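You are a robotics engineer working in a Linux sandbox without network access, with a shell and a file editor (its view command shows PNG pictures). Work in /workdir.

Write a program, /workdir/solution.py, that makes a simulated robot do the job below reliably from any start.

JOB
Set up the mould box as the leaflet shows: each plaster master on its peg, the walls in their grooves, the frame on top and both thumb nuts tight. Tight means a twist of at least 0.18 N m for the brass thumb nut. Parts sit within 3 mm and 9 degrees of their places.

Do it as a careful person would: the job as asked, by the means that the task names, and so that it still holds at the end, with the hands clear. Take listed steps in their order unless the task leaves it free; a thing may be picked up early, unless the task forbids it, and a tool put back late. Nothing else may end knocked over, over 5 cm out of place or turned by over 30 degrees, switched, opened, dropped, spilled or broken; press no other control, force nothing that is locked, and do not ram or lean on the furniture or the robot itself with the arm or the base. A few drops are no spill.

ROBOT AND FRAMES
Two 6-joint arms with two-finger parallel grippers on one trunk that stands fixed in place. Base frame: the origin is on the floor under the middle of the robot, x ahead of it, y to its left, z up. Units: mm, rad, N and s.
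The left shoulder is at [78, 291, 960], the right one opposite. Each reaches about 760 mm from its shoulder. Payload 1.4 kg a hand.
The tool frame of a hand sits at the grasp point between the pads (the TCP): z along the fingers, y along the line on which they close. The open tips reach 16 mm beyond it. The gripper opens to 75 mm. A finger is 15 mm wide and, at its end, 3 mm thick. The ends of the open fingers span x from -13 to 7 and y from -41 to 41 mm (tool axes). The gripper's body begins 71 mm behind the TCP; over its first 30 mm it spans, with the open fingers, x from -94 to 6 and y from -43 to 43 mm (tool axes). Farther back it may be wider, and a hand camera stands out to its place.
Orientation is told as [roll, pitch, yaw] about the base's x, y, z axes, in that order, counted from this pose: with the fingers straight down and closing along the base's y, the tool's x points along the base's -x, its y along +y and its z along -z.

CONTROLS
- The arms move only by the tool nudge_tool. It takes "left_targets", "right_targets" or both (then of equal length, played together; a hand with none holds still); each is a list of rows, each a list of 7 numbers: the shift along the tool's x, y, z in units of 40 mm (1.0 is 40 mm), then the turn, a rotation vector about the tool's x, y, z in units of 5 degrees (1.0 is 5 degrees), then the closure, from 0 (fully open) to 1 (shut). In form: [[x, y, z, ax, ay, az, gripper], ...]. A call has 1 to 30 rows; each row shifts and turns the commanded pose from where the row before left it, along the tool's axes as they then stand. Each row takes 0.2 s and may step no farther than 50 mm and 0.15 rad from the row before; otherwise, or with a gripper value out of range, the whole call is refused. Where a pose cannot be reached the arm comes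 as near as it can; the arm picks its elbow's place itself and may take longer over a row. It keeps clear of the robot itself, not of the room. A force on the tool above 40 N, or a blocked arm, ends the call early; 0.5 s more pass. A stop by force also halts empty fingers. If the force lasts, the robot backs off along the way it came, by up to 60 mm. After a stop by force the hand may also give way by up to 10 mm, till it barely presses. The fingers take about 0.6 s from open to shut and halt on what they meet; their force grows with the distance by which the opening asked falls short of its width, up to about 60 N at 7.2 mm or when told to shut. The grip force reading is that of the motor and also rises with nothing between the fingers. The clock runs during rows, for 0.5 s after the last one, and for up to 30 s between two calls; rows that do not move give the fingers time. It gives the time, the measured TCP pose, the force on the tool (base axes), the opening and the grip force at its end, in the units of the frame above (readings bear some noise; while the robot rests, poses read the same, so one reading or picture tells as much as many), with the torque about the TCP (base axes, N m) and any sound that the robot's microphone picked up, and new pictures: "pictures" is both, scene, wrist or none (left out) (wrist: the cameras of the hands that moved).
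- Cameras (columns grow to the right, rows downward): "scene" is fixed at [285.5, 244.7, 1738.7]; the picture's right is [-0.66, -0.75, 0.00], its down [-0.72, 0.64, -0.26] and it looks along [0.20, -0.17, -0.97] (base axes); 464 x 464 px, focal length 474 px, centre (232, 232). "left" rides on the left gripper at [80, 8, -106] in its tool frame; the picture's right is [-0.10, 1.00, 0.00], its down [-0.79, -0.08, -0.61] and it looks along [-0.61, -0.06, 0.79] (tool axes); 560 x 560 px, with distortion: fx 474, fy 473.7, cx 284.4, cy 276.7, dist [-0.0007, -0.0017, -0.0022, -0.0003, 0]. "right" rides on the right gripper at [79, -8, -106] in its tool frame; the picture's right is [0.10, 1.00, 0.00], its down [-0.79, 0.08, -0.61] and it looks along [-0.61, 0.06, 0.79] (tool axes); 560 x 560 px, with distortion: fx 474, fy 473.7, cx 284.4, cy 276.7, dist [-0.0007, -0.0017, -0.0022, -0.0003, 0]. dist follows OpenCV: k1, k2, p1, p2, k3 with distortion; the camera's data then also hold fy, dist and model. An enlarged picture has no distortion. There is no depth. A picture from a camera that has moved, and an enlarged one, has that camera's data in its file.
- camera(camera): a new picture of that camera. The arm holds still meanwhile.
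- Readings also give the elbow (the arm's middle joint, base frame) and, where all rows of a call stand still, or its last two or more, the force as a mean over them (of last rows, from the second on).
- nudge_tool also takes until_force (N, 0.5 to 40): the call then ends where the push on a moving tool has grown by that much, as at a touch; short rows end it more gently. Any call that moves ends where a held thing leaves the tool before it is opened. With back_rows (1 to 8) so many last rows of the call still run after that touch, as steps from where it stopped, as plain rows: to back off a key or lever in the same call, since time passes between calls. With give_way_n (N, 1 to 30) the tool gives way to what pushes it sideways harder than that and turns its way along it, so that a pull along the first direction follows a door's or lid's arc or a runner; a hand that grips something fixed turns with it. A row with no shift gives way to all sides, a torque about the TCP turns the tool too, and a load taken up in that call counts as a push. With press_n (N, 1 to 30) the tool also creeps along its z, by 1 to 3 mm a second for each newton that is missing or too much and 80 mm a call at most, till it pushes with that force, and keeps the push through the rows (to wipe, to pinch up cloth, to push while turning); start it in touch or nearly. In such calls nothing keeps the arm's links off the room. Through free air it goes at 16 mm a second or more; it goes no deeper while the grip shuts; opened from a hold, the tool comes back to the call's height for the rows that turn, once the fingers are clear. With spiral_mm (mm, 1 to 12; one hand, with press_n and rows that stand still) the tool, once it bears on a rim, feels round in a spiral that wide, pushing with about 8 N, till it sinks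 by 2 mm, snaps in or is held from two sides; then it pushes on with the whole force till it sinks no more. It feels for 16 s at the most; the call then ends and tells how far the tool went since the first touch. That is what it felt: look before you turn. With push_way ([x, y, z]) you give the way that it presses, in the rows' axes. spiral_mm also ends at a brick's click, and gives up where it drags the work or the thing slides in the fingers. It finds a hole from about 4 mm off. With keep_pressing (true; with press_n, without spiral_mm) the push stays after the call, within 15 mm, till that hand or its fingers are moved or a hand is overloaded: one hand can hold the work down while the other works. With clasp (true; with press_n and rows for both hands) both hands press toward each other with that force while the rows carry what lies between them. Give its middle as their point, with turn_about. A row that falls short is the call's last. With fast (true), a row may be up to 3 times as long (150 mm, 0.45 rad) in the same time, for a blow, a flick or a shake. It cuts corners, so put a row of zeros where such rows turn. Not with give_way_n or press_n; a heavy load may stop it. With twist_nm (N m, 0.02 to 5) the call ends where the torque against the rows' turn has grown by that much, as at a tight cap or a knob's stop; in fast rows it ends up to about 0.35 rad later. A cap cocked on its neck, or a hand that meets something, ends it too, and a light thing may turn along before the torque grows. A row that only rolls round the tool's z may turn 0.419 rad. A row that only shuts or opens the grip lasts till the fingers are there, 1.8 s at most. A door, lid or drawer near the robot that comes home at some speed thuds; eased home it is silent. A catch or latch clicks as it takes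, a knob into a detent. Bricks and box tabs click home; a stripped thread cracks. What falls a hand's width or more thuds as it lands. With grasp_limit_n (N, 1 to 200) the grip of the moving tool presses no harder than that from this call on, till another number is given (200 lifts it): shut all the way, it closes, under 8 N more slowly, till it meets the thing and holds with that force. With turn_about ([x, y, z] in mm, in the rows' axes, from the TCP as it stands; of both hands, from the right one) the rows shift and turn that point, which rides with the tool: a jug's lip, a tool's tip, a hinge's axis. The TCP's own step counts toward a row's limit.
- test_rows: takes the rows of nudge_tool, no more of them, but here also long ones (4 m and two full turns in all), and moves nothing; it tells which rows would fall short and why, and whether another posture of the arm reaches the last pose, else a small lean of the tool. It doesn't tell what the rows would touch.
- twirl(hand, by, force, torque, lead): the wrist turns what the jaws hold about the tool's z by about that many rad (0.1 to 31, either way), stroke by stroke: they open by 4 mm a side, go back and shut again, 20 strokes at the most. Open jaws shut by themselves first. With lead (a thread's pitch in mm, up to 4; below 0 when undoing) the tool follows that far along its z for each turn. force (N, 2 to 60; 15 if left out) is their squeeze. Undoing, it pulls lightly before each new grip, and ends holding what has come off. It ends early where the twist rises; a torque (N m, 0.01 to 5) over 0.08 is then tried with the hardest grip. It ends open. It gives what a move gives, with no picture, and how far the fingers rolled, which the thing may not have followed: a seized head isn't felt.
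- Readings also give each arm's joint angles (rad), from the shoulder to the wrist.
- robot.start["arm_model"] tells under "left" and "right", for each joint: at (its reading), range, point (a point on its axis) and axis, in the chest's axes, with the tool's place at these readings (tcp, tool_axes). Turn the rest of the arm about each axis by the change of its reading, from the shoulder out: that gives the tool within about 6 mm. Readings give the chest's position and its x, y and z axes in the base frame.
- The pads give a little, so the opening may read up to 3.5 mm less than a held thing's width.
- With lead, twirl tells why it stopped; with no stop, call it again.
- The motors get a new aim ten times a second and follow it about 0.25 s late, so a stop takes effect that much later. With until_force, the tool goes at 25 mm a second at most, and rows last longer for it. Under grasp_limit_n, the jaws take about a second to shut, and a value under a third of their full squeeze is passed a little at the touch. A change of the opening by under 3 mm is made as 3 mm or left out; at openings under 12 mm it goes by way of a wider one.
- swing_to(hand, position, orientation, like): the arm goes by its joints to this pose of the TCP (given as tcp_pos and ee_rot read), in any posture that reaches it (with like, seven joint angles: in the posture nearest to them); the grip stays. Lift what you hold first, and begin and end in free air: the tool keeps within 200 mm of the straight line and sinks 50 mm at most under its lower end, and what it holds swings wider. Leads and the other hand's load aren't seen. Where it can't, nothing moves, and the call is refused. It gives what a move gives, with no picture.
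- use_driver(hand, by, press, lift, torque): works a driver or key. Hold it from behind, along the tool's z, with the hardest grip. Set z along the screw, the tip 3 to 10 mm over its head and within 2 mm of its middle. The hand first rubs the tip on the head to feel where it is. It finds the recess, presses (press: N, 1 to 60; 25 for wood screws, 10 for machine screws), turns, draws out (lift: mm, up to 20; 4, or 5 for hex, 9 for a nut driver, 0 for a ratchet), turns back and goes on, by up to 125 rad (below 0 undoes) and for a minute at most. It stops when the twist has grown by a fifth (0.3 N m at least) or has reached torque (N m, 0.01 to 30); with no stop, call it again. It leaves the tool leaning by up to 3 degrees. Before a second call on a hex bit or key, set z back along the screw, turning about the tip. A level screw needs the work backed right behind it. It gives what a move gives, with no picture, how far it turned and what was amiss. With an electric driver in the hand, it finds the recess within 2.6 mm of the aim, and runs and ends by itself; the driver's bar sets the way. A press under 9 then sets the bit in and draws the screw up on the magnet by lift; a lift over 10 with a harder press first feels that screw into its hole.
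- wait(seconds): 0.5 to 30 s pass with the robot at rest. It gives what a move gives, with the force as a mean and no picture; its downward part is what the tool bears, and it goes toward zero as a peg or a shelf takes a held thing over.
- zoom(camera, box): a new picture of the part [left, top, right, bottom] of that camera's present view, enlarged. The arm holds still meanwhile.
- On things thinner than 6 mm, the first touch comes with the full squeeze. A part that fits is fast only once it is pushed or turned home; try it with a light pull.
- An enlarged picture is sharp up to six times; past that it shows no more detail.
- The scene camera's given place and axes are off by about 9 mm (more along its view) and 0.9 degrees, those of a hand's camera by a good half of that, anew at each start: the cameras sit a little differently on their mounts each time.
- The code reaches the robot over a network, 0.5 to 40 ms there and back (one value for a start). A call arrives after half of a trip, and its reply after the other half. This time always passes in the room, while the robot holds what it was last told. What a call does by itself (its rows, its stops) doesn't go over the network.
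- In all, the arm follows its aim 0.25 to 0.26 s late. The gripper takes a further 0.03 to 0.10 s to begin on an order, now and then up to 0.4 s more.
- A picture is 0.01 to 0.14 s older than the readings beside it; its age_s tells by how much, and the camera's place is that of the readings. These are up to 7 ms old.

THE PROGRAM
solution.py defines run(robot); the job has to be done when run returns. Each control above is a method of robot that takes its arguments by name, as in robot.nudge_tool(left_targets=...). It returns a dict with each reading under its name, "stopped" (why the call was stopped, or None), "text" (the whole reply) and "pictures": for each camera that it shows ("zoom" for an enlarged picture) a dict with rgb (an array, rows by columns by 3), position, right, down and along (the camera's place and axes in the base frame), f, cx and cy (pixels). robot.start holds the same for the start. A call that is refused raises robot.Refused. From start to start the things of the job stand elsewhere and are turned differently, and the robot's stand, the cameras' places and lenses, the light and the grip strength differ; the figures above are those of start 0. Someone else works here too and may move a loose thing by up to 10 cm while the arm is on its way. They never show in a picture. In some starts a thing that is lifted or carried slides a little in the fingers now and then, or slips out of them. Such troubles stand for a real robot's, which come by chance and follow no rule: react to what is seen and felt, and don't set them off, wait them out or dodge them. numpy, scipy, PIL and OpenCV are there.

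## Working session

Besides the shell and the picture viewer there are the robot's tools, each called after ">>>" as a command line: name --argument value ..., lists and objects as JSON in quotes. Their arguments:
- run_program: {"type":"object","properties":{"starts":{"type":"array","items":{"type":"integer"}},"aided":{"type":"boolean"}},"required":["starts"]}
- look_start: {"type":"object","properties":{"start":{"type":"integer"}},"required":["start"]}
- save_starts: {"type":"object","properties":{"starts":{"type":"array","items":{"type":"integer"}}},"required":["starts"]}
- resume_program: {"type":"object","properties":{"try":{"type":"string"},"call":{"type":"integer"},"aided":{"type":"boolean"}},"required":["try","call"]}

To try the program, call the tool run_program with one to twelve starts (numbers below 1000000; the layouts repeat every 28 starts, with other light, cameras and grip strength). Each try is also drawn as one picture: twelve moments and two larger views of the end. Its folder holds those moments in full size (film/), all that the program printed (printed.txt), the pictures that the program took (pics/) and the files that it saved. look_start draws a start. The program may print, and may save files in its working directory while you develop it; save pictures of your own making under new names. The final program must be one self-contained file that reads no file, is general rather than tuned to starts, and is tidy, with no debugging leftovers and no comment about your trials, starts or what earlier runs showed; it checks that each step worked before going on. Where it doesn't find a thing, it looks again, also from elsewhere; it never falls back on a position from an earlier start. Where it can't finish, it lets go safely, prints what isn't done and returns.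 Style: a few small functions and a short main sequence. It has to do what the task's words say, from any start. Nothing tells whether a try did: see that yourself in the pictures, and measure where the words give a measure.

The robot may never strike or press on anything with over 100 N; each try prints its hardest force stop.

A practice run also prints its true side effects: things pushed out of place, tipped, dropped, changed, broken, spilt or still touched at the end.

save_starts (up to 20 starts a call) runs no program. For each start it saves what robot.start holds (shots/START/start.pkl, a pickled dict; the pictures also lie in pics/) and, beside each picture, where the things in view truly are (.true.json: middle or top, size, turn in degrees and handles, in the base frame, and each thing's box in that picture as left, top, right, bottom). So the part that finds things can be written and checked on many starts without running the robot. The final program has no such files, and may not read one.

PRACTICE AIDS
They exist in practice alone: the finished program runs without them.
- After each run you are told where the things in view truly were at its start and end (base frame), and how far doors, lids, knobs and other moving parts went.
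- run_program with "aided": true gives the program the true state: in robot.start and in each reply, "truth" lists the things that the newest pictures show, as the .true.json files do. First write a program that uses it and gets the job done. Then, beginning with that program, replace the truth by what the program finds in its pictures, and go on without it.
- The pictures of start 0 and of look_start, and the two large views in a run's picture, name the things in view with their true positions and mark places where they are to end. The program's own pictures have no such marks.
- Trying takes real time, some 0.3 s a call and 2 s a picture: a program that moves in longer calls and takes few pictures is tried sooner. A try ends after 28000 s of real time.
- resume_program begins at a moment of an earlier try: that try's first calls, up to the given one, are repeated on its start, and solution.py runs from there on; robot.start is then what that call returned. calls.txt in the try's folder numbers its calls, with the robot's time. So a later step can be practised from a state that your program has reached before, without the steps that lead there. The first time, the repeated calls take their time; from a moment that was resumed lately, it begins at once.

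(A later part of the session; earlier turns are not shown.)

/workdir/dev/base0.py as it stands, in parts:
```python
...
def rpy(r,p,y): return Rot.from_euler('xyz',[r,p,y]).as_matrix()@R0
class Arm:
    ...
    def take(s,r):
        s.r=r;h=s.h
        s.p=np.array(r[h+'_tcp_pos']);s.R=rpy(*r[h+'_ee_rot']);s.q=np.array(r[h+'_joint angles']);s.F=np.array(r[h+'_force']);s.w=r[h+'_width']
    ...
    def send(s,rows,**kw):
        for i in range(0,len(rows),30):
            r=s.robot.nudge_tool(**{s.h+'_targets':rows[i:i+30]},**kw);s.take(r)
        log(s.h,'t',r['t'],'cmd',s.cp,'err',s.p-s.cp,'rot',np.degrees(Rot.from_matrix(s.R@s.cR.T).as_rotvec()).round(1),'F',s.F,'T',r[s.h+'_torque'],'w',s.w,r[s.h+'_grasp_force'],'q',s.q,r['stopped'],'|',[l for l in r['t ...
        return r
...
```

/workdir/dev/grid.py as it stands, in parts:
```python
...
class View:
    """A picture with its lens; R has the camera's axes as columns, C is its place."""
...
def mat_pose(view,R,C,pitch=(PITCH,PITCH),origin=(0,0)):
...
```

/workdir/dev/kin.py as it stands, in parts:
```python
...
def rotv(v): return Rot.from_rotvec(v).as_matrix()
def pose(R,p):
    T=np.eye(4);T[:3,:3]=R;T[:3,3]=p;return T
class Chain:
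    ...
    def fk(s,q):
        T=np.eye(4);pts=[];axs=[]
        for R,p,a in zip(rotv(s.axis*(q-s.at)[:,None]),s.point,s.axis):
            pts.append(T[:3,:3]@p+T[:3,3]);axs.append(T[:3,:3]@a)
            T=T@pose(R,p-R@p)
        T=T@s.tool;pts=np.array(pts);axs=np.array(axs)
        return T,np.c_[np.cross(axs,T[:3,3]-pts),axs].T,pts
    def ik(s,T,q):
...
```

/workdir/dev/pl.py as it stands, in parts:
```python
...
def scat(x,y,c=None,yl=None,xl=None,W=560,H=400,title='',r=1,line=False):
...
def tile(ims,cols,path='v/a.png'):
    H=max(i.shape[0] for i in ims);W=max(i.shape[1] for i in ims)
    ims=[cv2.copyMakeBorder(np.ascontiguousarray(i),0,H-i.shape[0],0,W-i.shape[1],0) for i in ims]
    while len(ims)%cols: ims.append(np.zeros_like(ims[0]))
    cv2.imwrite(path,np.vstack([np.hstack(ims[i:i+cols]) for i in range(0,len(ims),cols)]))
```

View /workdir/v/a.png

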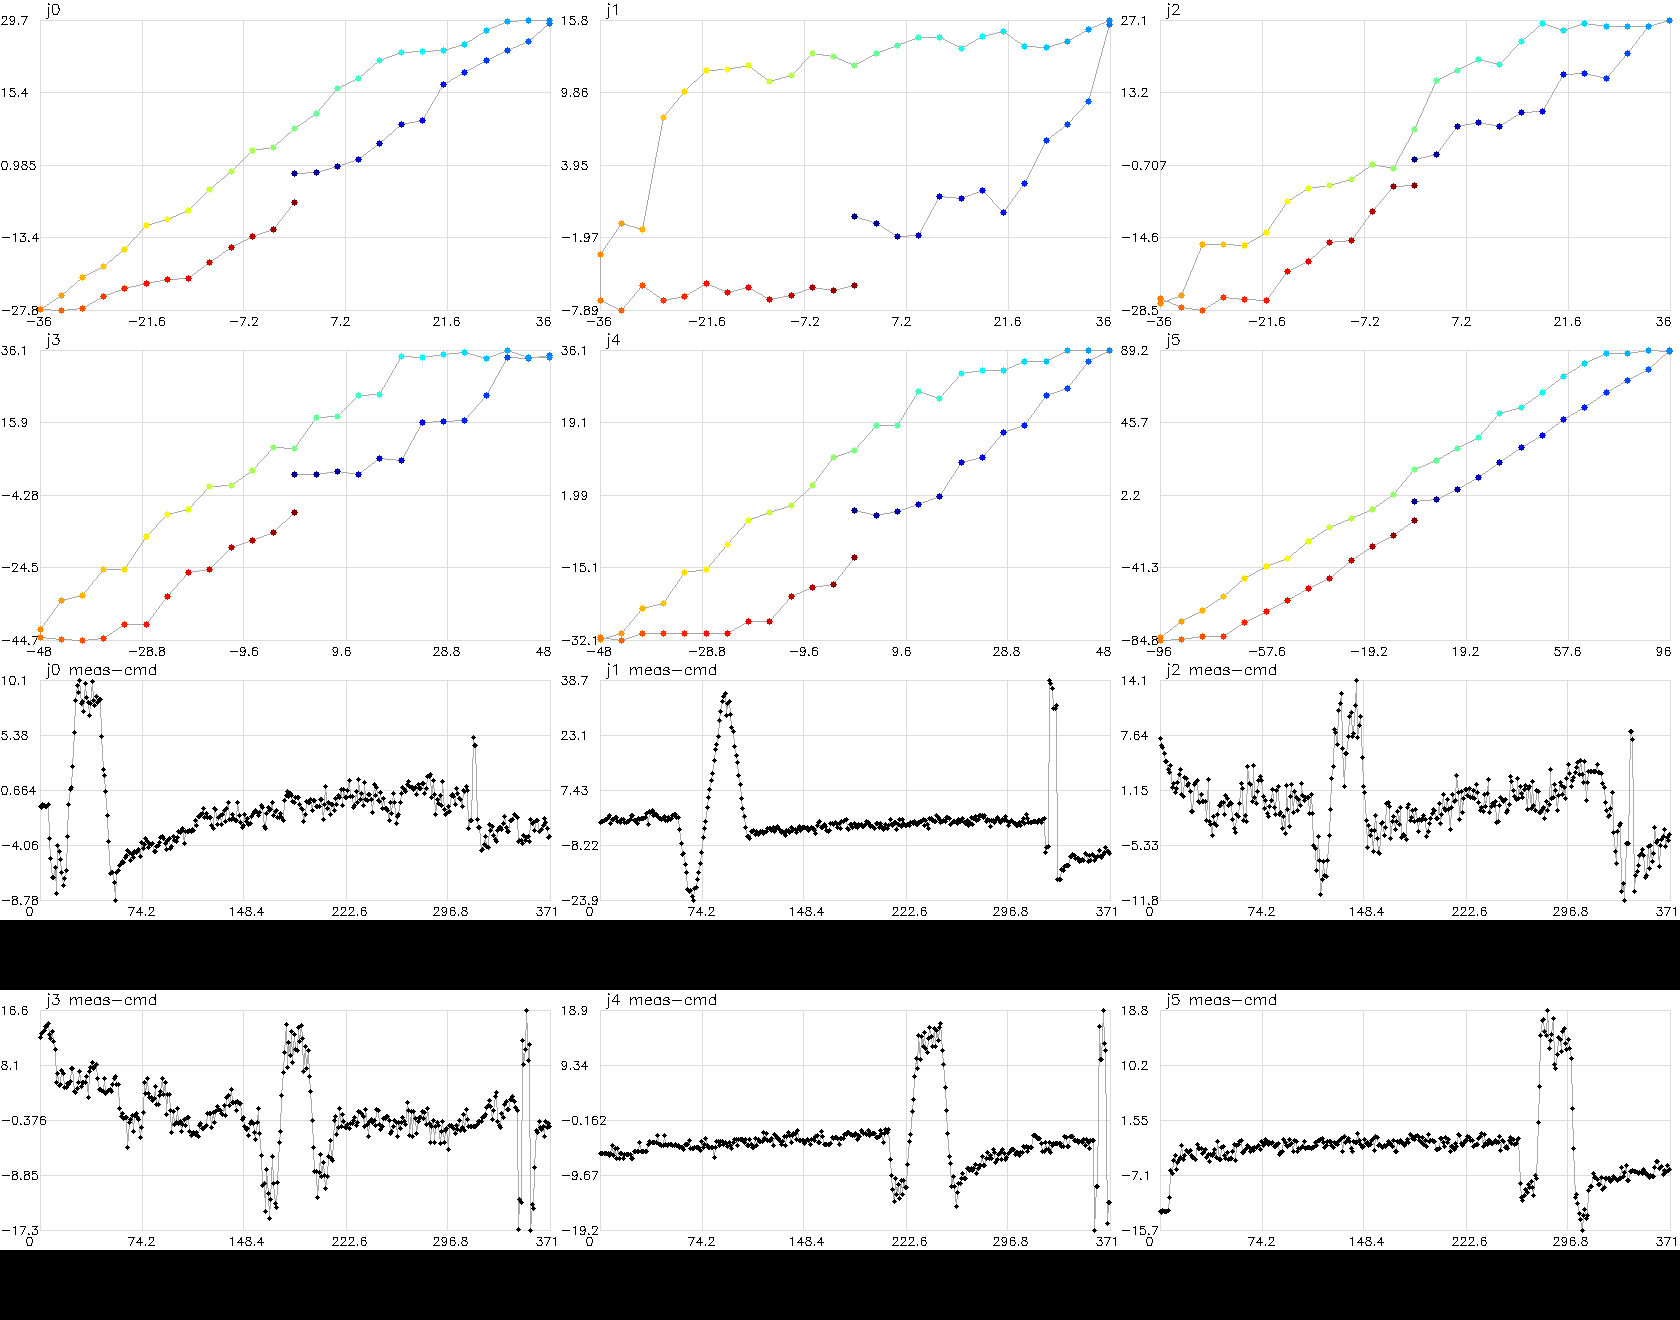

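```bash
cd /workdir; cat > dev/e4.py <<'E'
def run(robot):
    L=Arm(robot,'left');ch=Chain(robot.start,'left');D=[]
    P=np.array([450,150,850.]);R=rpy(0,0,0.3)
    r=robot.swing_to(hand='left',position=list(P),orientation=[0,0,0.3]);L.take(r);L.cp=P.copy();L.cR=R.copy()
    q0,_=ch.ik(pose(R,P),L.q[ch.live])
    def meas():
        q=L.q[ch.live];T,J,_=ch.fk(q);W=np.array([10,10,10,2e3,2e3,2e3])
        e=np.r_[L.p-T[:3,3],Rot.from_matrix(L.R@T[:3,:3].T).as_rotvec()]*W;J=J*W[:,None]
        return q+np.linalg.solve(J.T@J+np.eye(6)*1600**2,J.T@e)
    def play(qs,tag,**info):
        rows=[];a=meas()
        for q in qs:
            T,_,_=ch.fk(q);rows+=L.rows(T[:3,3],T[:3,:3],step=50,rstep=.15)
        r=L.send(rows);D.append(dict(tag=tag,a=a,b=meas(),t=r['t'],**info))
    dl=np.array([8,27,10,13,13,13])*1e-3
    rng=np.random.default_rng(int(robot.start['left_tcp_pos'][0]))
    play([q0],'x')
    for n in (1,2):
      for k in range(30):
        q=meas();s=np.where(rng.random(6)<.5+(q0-q)*15,1,-1);e=rng.uniform(0,.012,6)*s
        play([q+e+s*dl]*n+[q+e],f'p{n}',e=e)
    for amp in (1.5,2.5):
      for k in range(15):
        q=meas();t=q0+rng.uniform(-.012,.012,6)
        play([t+dl*a*amp*(-1)**i for i,a in enumerate((1,.9,.8,.7,.6,.5,.4,0))],f'd{amp}',e=t-q)
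    pickle.dump(D,open('D.pkl','wb'))
E
cat dev/base0.py dev/kin.py dev/e4.py > solution.py
```

```text
(no output)
```

>>> run_program --starts '[0,4]' --aided true

```text
start 0: the program ran to its end; ended at 142 s after 92 calls; force stops 0; side effects: none; picture: runs/008_start0/film.png
truly, at the start (base frame, mm): grooved mould plate middle [491.0, 125.0, 776.0], turned 0.0 degrees; wall block master middle [362.0, 300.0, 749.0], turned -133.0 degrees; double step master middle [347.0, 221.0, 751.0], turned -102.0 degrees; fluted column master middle [447.0, -43.0, 752.0], turned -168.0 degrees; floor square master middle [385.0, -92.0, 746.0], turned -52.0 degrees; long mould wall middle [581.0, 339.0, 767.0], turned -75.0 degrees; short mould wall middle [500.0, 318.0, 767.0], turned -75.0 degrees; long mould wall middle [540.0, 328.0, 767.0], turned -75.0 degrees; short mould wall middle [459.0, 307.0, 767.0], turned -75.0 degrees; clamping frame middle [510.0, -210.0, 757.0], turned -66.0 degrees; brass thumb nut middle [364.0, 26.0, 747.0], turned -3.0 degrees; brass thumb nut middle [513.0, -44.0, 747.0], turned 148.0 degrees; slotted parts holder middle [520.0, 323.0, 749.0], turned -75.0 degrees; ribbed parts rest middle [510.0, -210.0, 747.0], turned -66.0 degrees
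truly, at the end (base frame, mm): grooved mould plate middle [491.0, 125.0, 776.0], turned 0.0 degrees; wall block master middle [362.0, 300.0, 749.0], turned -133.0 degrees; double step master middle [347.0, 221.0, 751.0], turned -102.0 degrees; fluted column master middle [447.0, -43.0, 752.0], turned -168.0 degrees; floor square master middle [385.0, -92.0, 746.0], turned -52.0 degrees; long mould wall middle [581.0, 339.0, 767.0], turned -75.0 degrees; short mould wall middle [500.0, 318.0, 767.0], turned -75.0 degrees; long mould wall middle [540.0, 328.0, 767.0], turned -75.0 degrees; short mould wall middle [459.0, 307.0, 767.0], turned -75.0 degrees; clamping frame middle [510.0, -210.0, 757.0], turned -66.0 degrees; brass thumb nut middle [364.0, 26.0, 747.0], turned -3.0 degrees; brass thumb nut middle [513.0, -44.0, 747.0], turned 148.0 degrees; slotted parts holder middle [520.0, 323.0, 749.0], turned -75.0 degrees; ribbed parts rest middle [510.0, -210.0, 747.0], turned -66.0 degrees; leaflet middle [790.0, -42.0, 873.0], turned -94.0 degrees

start 4: the program ran to its end; ended at 139 s after 92 calls; force stops 0; side effects: none; picture: runs/008_start4/film.png
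truly, at the start (base frame, mm): grooved mould plate middle [426.0, 85.0, 776.0], turned -14.0 degrees; wall block master middle [331.0, 336.0, 749.0], turned 160.0 degrees; double step master middle [272.0, 16.0, 751.0], turned -112.0 degrees; fluted column master middle [351.0, -137.0, 752.0], turned -20.0 degrees; floor square master middle [281.0, -125.0, 746.0], turned -48.0 degrees; long mould wall middle [545.0, 350.0, 767.0], turned -97.0 degrees; short mould wall middle [462.0, 361.0, 767.0], turned -97.0 degrees; long mould wall middle [503.0, 355.0, 767.0], turned -97.0 degrees; short mould wall middle [420.0, 366.0, 767.0], turned -97.0 degrees; clamping frame middle [486.0, -147.0, 757.0], turned -94.0 degrees; brass thumb nut middle [412.0, 246.0, 747.0], turned -91.0 degrees; brass thumb nut middle [273.0, 87.0, 747.0], turned -107.0 degrees; ribbed parts rest middle [486.0, -147.0, 747.0], turned -94.0 degrees; slotted parts holder middle [482.0, 358.0, 749.0], turned -97.0 degrees; leaflet middle [755.0, 86.0, 873.0], turned -83.0 degrees
truly, at the end (base frame, mm): grooved mould plate middle [426.0, 85.0, 776.0], turned -14.0 degrees; wall block master middle [331.0, 336.0, 749.0], turned 160.0 degrees; double step master middle [272.0, 16.0, 751.0], turned -112.0 degrees; fluted column master middle [351.0, -137.0, 752.0], turned -20.0 degrees; floor square master middle [281.0, -125.0, 746.0], turned -48.0 degrees; long mould wall middle [545.0, 350.0, 767.0], turned -97.0 degrees; short mould wall middle [462.0, 361.0, 767.0], turned -97.0 degrees; long mould wall middle [503.0, 355.0, 767.0], turned -97.0 degrees; short mould wall middle [420.0, 366.0, 767.0], turned -97.0 degrees; clamping frame middle [486.0, -147.0, 757.0], turned -94.0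 degrees; brass thumb nut middle [412.0, 246.0, 747.0], turned -91.0 degrees; brass thumb nut middle [273.0, 87.0, 747.0], turned -107.0 degrees; slotted parts holder middle [482.0, 358.0, 749.0], turned -97.0 degrees; ribbed parts rest middle [486.0, -147.0, 747.0], turned -94.0 degrees; leaflet middle [755.0, 86.0, 873.0], turned -83.0 degrees
```

```bash
cd /workdir; cat > dev/t3.py <<'E'
import pickle,numpy as np
from pl import *
np.set_printoptions(precision=1,suppress=True,linewidth=200)
DD=[pickle.load(open(f'runs/008_start{s}/D.pkl','rb')) for s in (0,4)]
ims=[]
for tag in ('p1','p2','d1.5','d2.5'):
    S=[(i,d) for i,D in enumerate(DD) for d in D if d['tag']==tag]
    e=np.array([d['e'] for i,d in S])*1e3;m=np.array([d['b']-d['a'] for i,d in S])*1e3;c=np.array([i for i,d in S])
    print(tag,[((m-e)[c==i].mean(0),(m-e)[c==i].std(0)) for i in (0,1)])
    for j in range(6): ims.append(scat(e[:,j],m[:,j],c,r=2,title=f'{tag} j{j}',H=280,W=300,xl=(-20,20),yl=(-20,20)))
tile(ims,6)
E
python3 dev/t3.py
```

```text
p1 [(array([-0.2, -1. ,  2.2,  0.6,  0.8, -0.4]), array([2.7, 6. , 5. , 2.9, 4.8, 3.5])), (array([ 0.2,  2.8,  1.7, -0.2,  0.9, -0. ]), array([2.3, 5.2, 4.7, 4.4, 3.4, 3.1]))]
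p2 [(array([-1.7,  4.2, -0.9,  1.6,  0.8, -2. ]), array([1.9, 2.7, 4.3, 3.4, 2.5, 2.2])), (array([-0.1,  1.3,  3.5, -0.2,  0.8,  0.4]), array([2. , 3.8, 4.1, 3. , 1.9, 2.7]))]
d1.5 [(array([-0.9,  9.2,  5.4,  1.3,  1.9, -1.3]), array([3.5, 7.1, 3.3, 2.8, 4.1, 4. ])), (array([ 1. , 11.8, -0.3,  2.8,  3.1,  0.6]), array([3.8, 7.5, 6.8, 4.4, 3.3, 2.5]))]
d2.5 [(array([-2.3,  2.7,  1.1,  4.6,  2.9, -4. ]), array([1.7, 3.5, 5.9, 3.3, 1.2, 1.6])), (array([-0.1,  0.8,  0.3,  2.6,  2.9, -2. ]), array([2.7, 6. , 7.4, 4.2, 1.2, 2.4]))]
```

View /workdir/v/a.png

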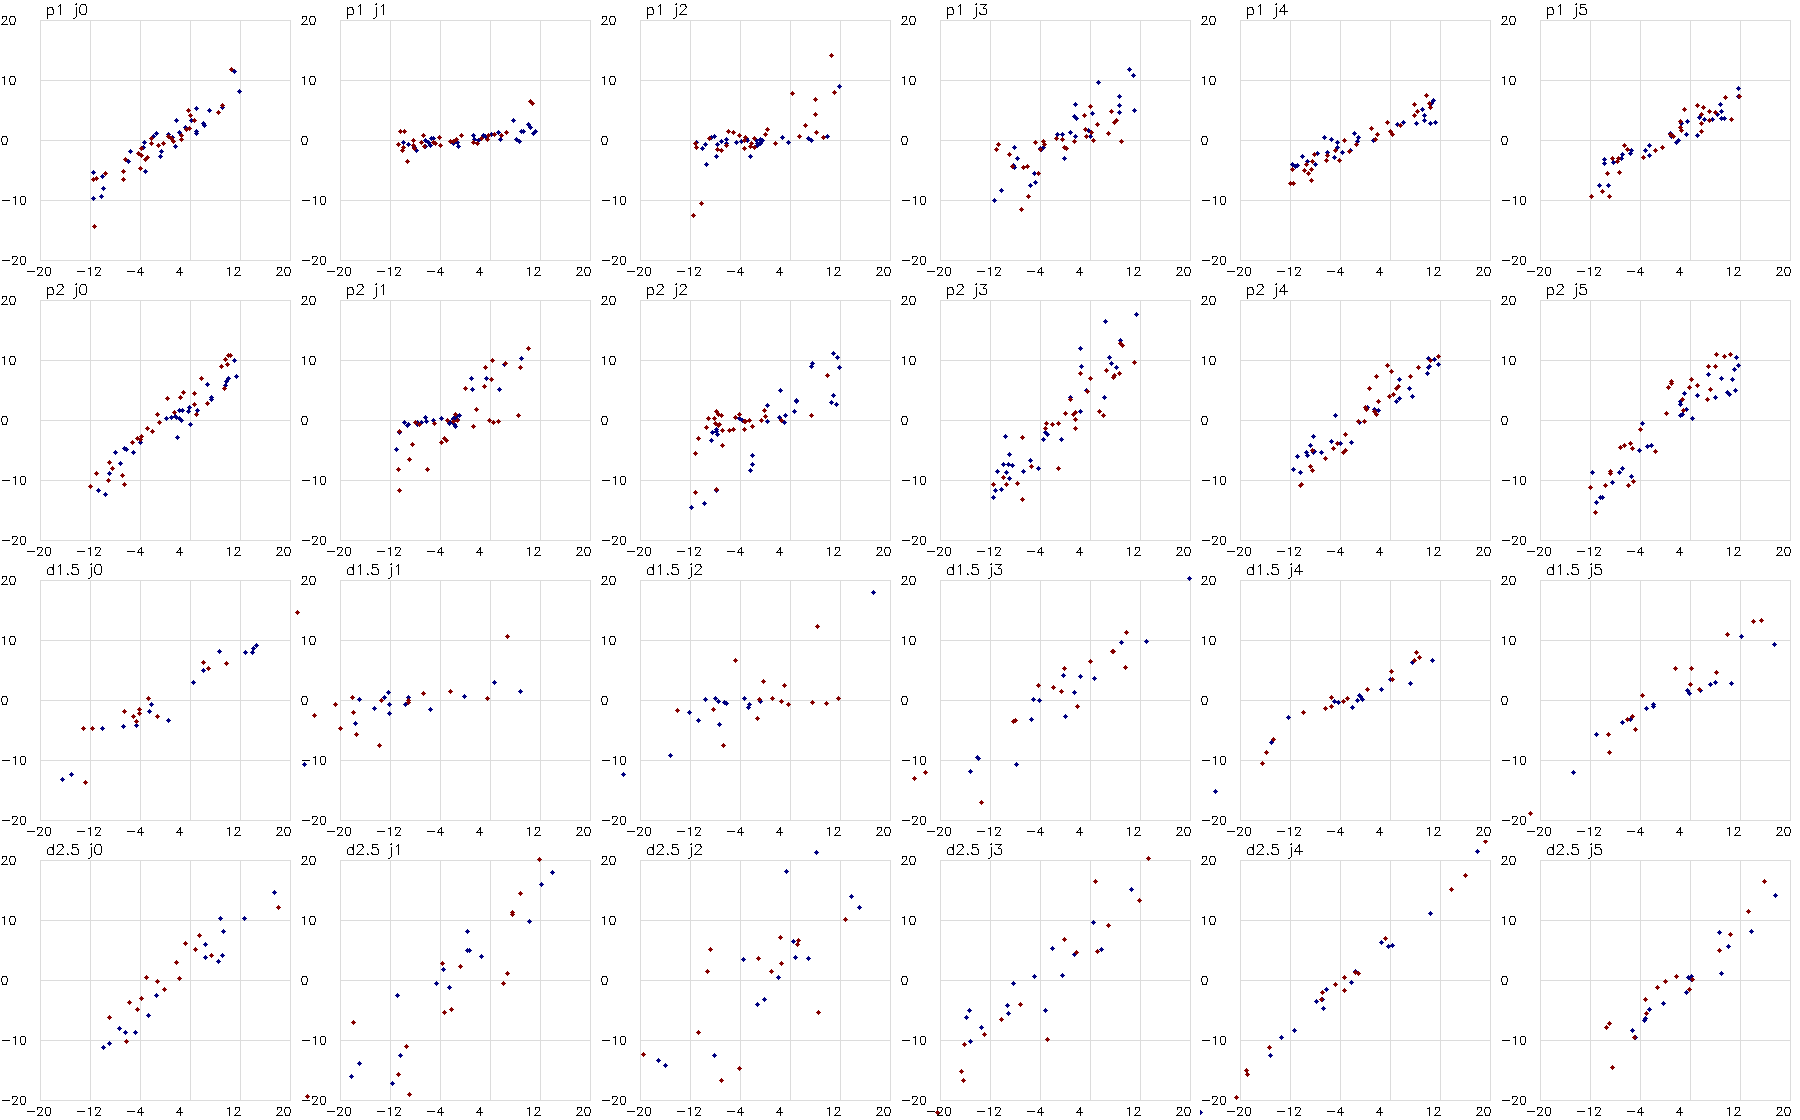

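```bash
cd /workdir; cat > dev/t4.py <<'E'
from grid import *
from pl import *
np.set_printoptions(precision=2,suppress=True,linewidth=200)
A=[];ims=[]
for s in range(30):
    d=pickle.load(open(f'shots/{s}/start.pkl','rb'))
    for h in ('left','right'):
        v=View(d['pictures'][h]);R,C,q=mat_pose(v,v.R,v.C,origin=(17,-13))
        D=R@v.R.T;p=np.array(d[h+'_tcp_pos'])
        A.append([*(C+D@(p-v.C)-p),*(C+D@(p+[0,0,100]-v.C)-p-[0,0,100]),*np.degrees(Rot.from_matrix(D).as_rotvec())])
        if s<6 and h=='left':
            ims.append(np.clip(cv2.resize(v.rgb[170:330,110:490,::-1],None,fx=2,fy=2,interpolation=cv2.INTER_CUBIC)*1.8,0,255).astype('u1'))
        if s==0:
            Rt=Rot.from_euler('xyz',d[h+'_ee_rot']).as_matrix()@np.diag([-1.,1,-1]);print(h,Rt.T@(v.C-p),(Rt.T@v.R).round(4).tolist())
A=np.array(A);print(A.mean(0),A.std(0),abs(A).max(0),sep='\n');print((A[::2]-A[1::2]).std(0),abs(A[::2]-A[1::2]).max(0))
tile(ims,2)
E
python3 dev/t4.py
```

```text
left [  79.71    7.99 -106.03] [[-0.097, -0.786, -0.6105], [0.9953, -0.0762, -0.06], [0.0006, -0.6135, 0.7897]]
right [  79.48   -7.84 -107.02] [[0.0979, -0.7863, -0.61], [0.9952, 0.0775, 0.0598], [0.0003, -0.6129, 0.7902]]
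[ 0.84 -0.33 -6.62  0.05  0.39 -6.72 -0.41 -0.45  0.56]
[3.7  7.13 5.04 4.94 6.32 5.02 1.69 1.86 2.19]
[ 8.29 16.62 17.46 11.85 14.99 17.59  4.08  4.89  5.99]
[5.43 7.31 7.13 6.65 5.2  7.09 2.53 2.5  3.12] [11.66 22.95 17.82 13.13 18.81 17.58  5.58  6.71  8.59]
```

View /workdir/v/a.png

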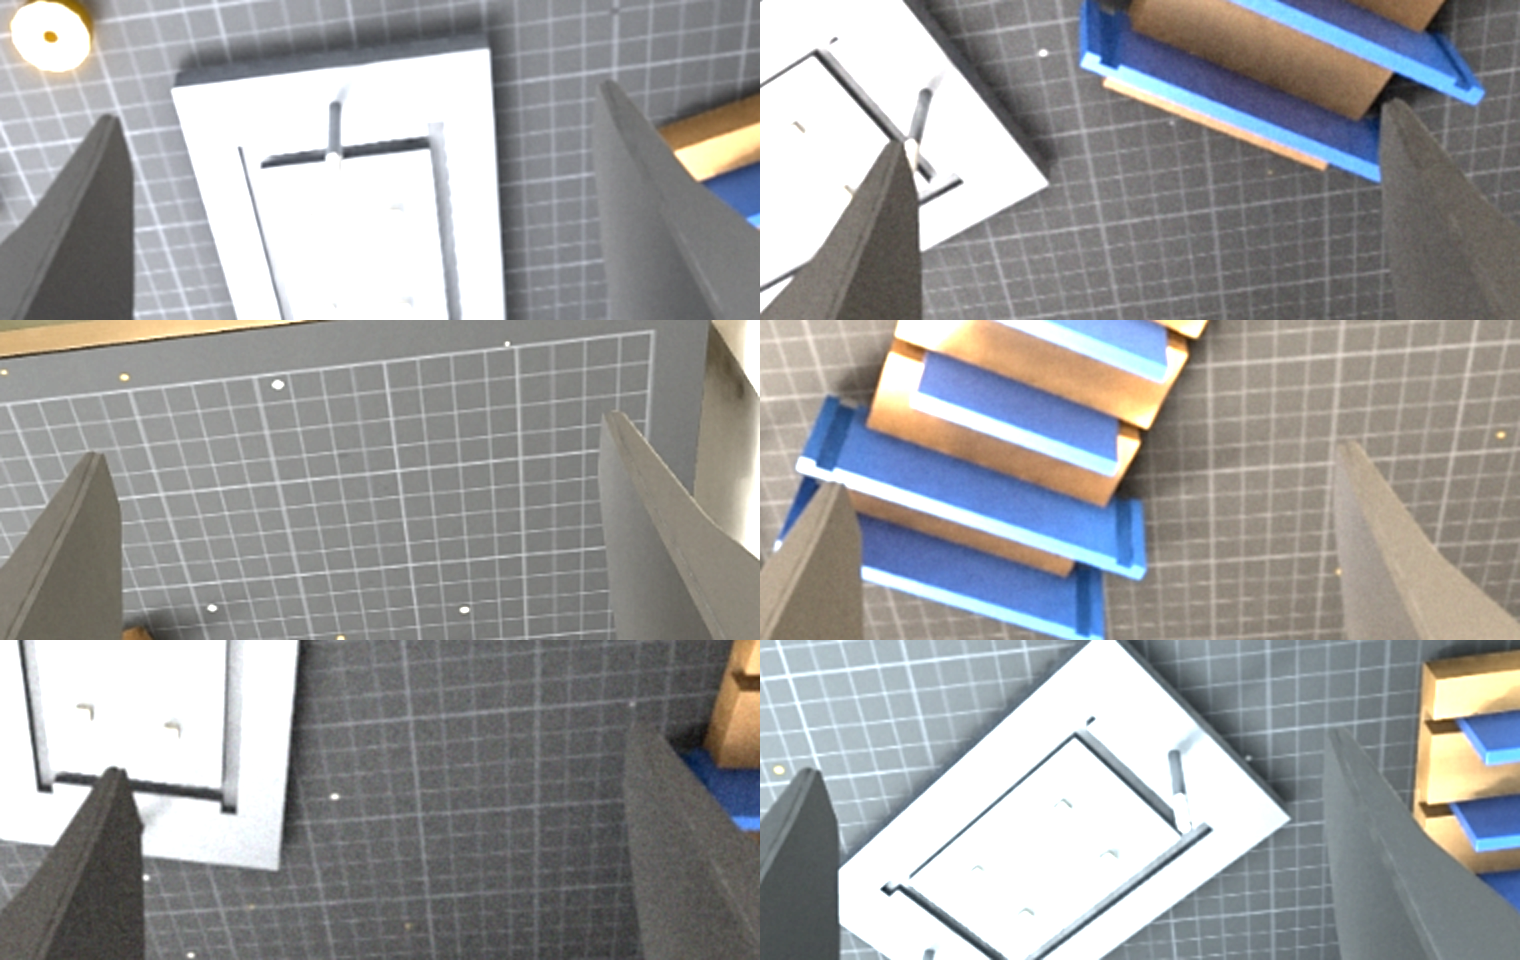

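```bash
cd /workdir; cat > dev/t5.py <<'E'
import pickle,numpy as np
from kin import *
from scipy.optimize import least_squares
np.set_printoptions(precision=4,suppress=True,linewidth=200)
def fk(q,s,c):
    az=-s*q[0];u=np.array([np.cos(az),np.sin(az),0]);Z=np.array([0,0,1.])
    d=lambda a:u*np.sin(a)+Z*np.cos(a)
    a=q[1]+q[2]+q[3]
    W=np.array([60,300*s,960.])+c[0]*u+c[1]*d(q[1])+c[2]*d(q[1]+q[2]-c[3])+c[4]*d(a)
    R=Rot.from_euler('ZYXZ'[:3],[az,a-np.pi,s*(q[4]-np.pi/2)]).as_matrix()@rotv([0,0,s*q[5]])@np.diag([-1.,1,-1])
    return pose(R,W+R@c[5:8])
rng=np.random.default_rng(0);D=[]
for st in range(10):
  d=pickle.load(open(f'shots/{st}/start.pkl','rb'))
  for h,s in (('left',1),('right',-1)):
    ch=Chain(d,h)
    for k in range(10):
        q=ch.at+rng.uniform(-.6,.6,6);D.append((q,s,ch.fk(q)[0]))
def res(c): return np.concatenate([np.r_[(fk(q,s,c)-T)[:3,3],200*(fk(q,s,c)-T)[:3,:3].ravel()] for q,s,T in D])
r=least_squares(res,[20,264,252,.24,74,45,0,166]);print(r.x,abs(r.fun).max(),r.fun.std())
E
python3 dev/t5.py
```

```text
[ 19.9852 264.0196 252.2619   0.2401  74.0079  44.0073  -0.0001 166.3034] 0.09970455387764332 0.01896236398097263
```

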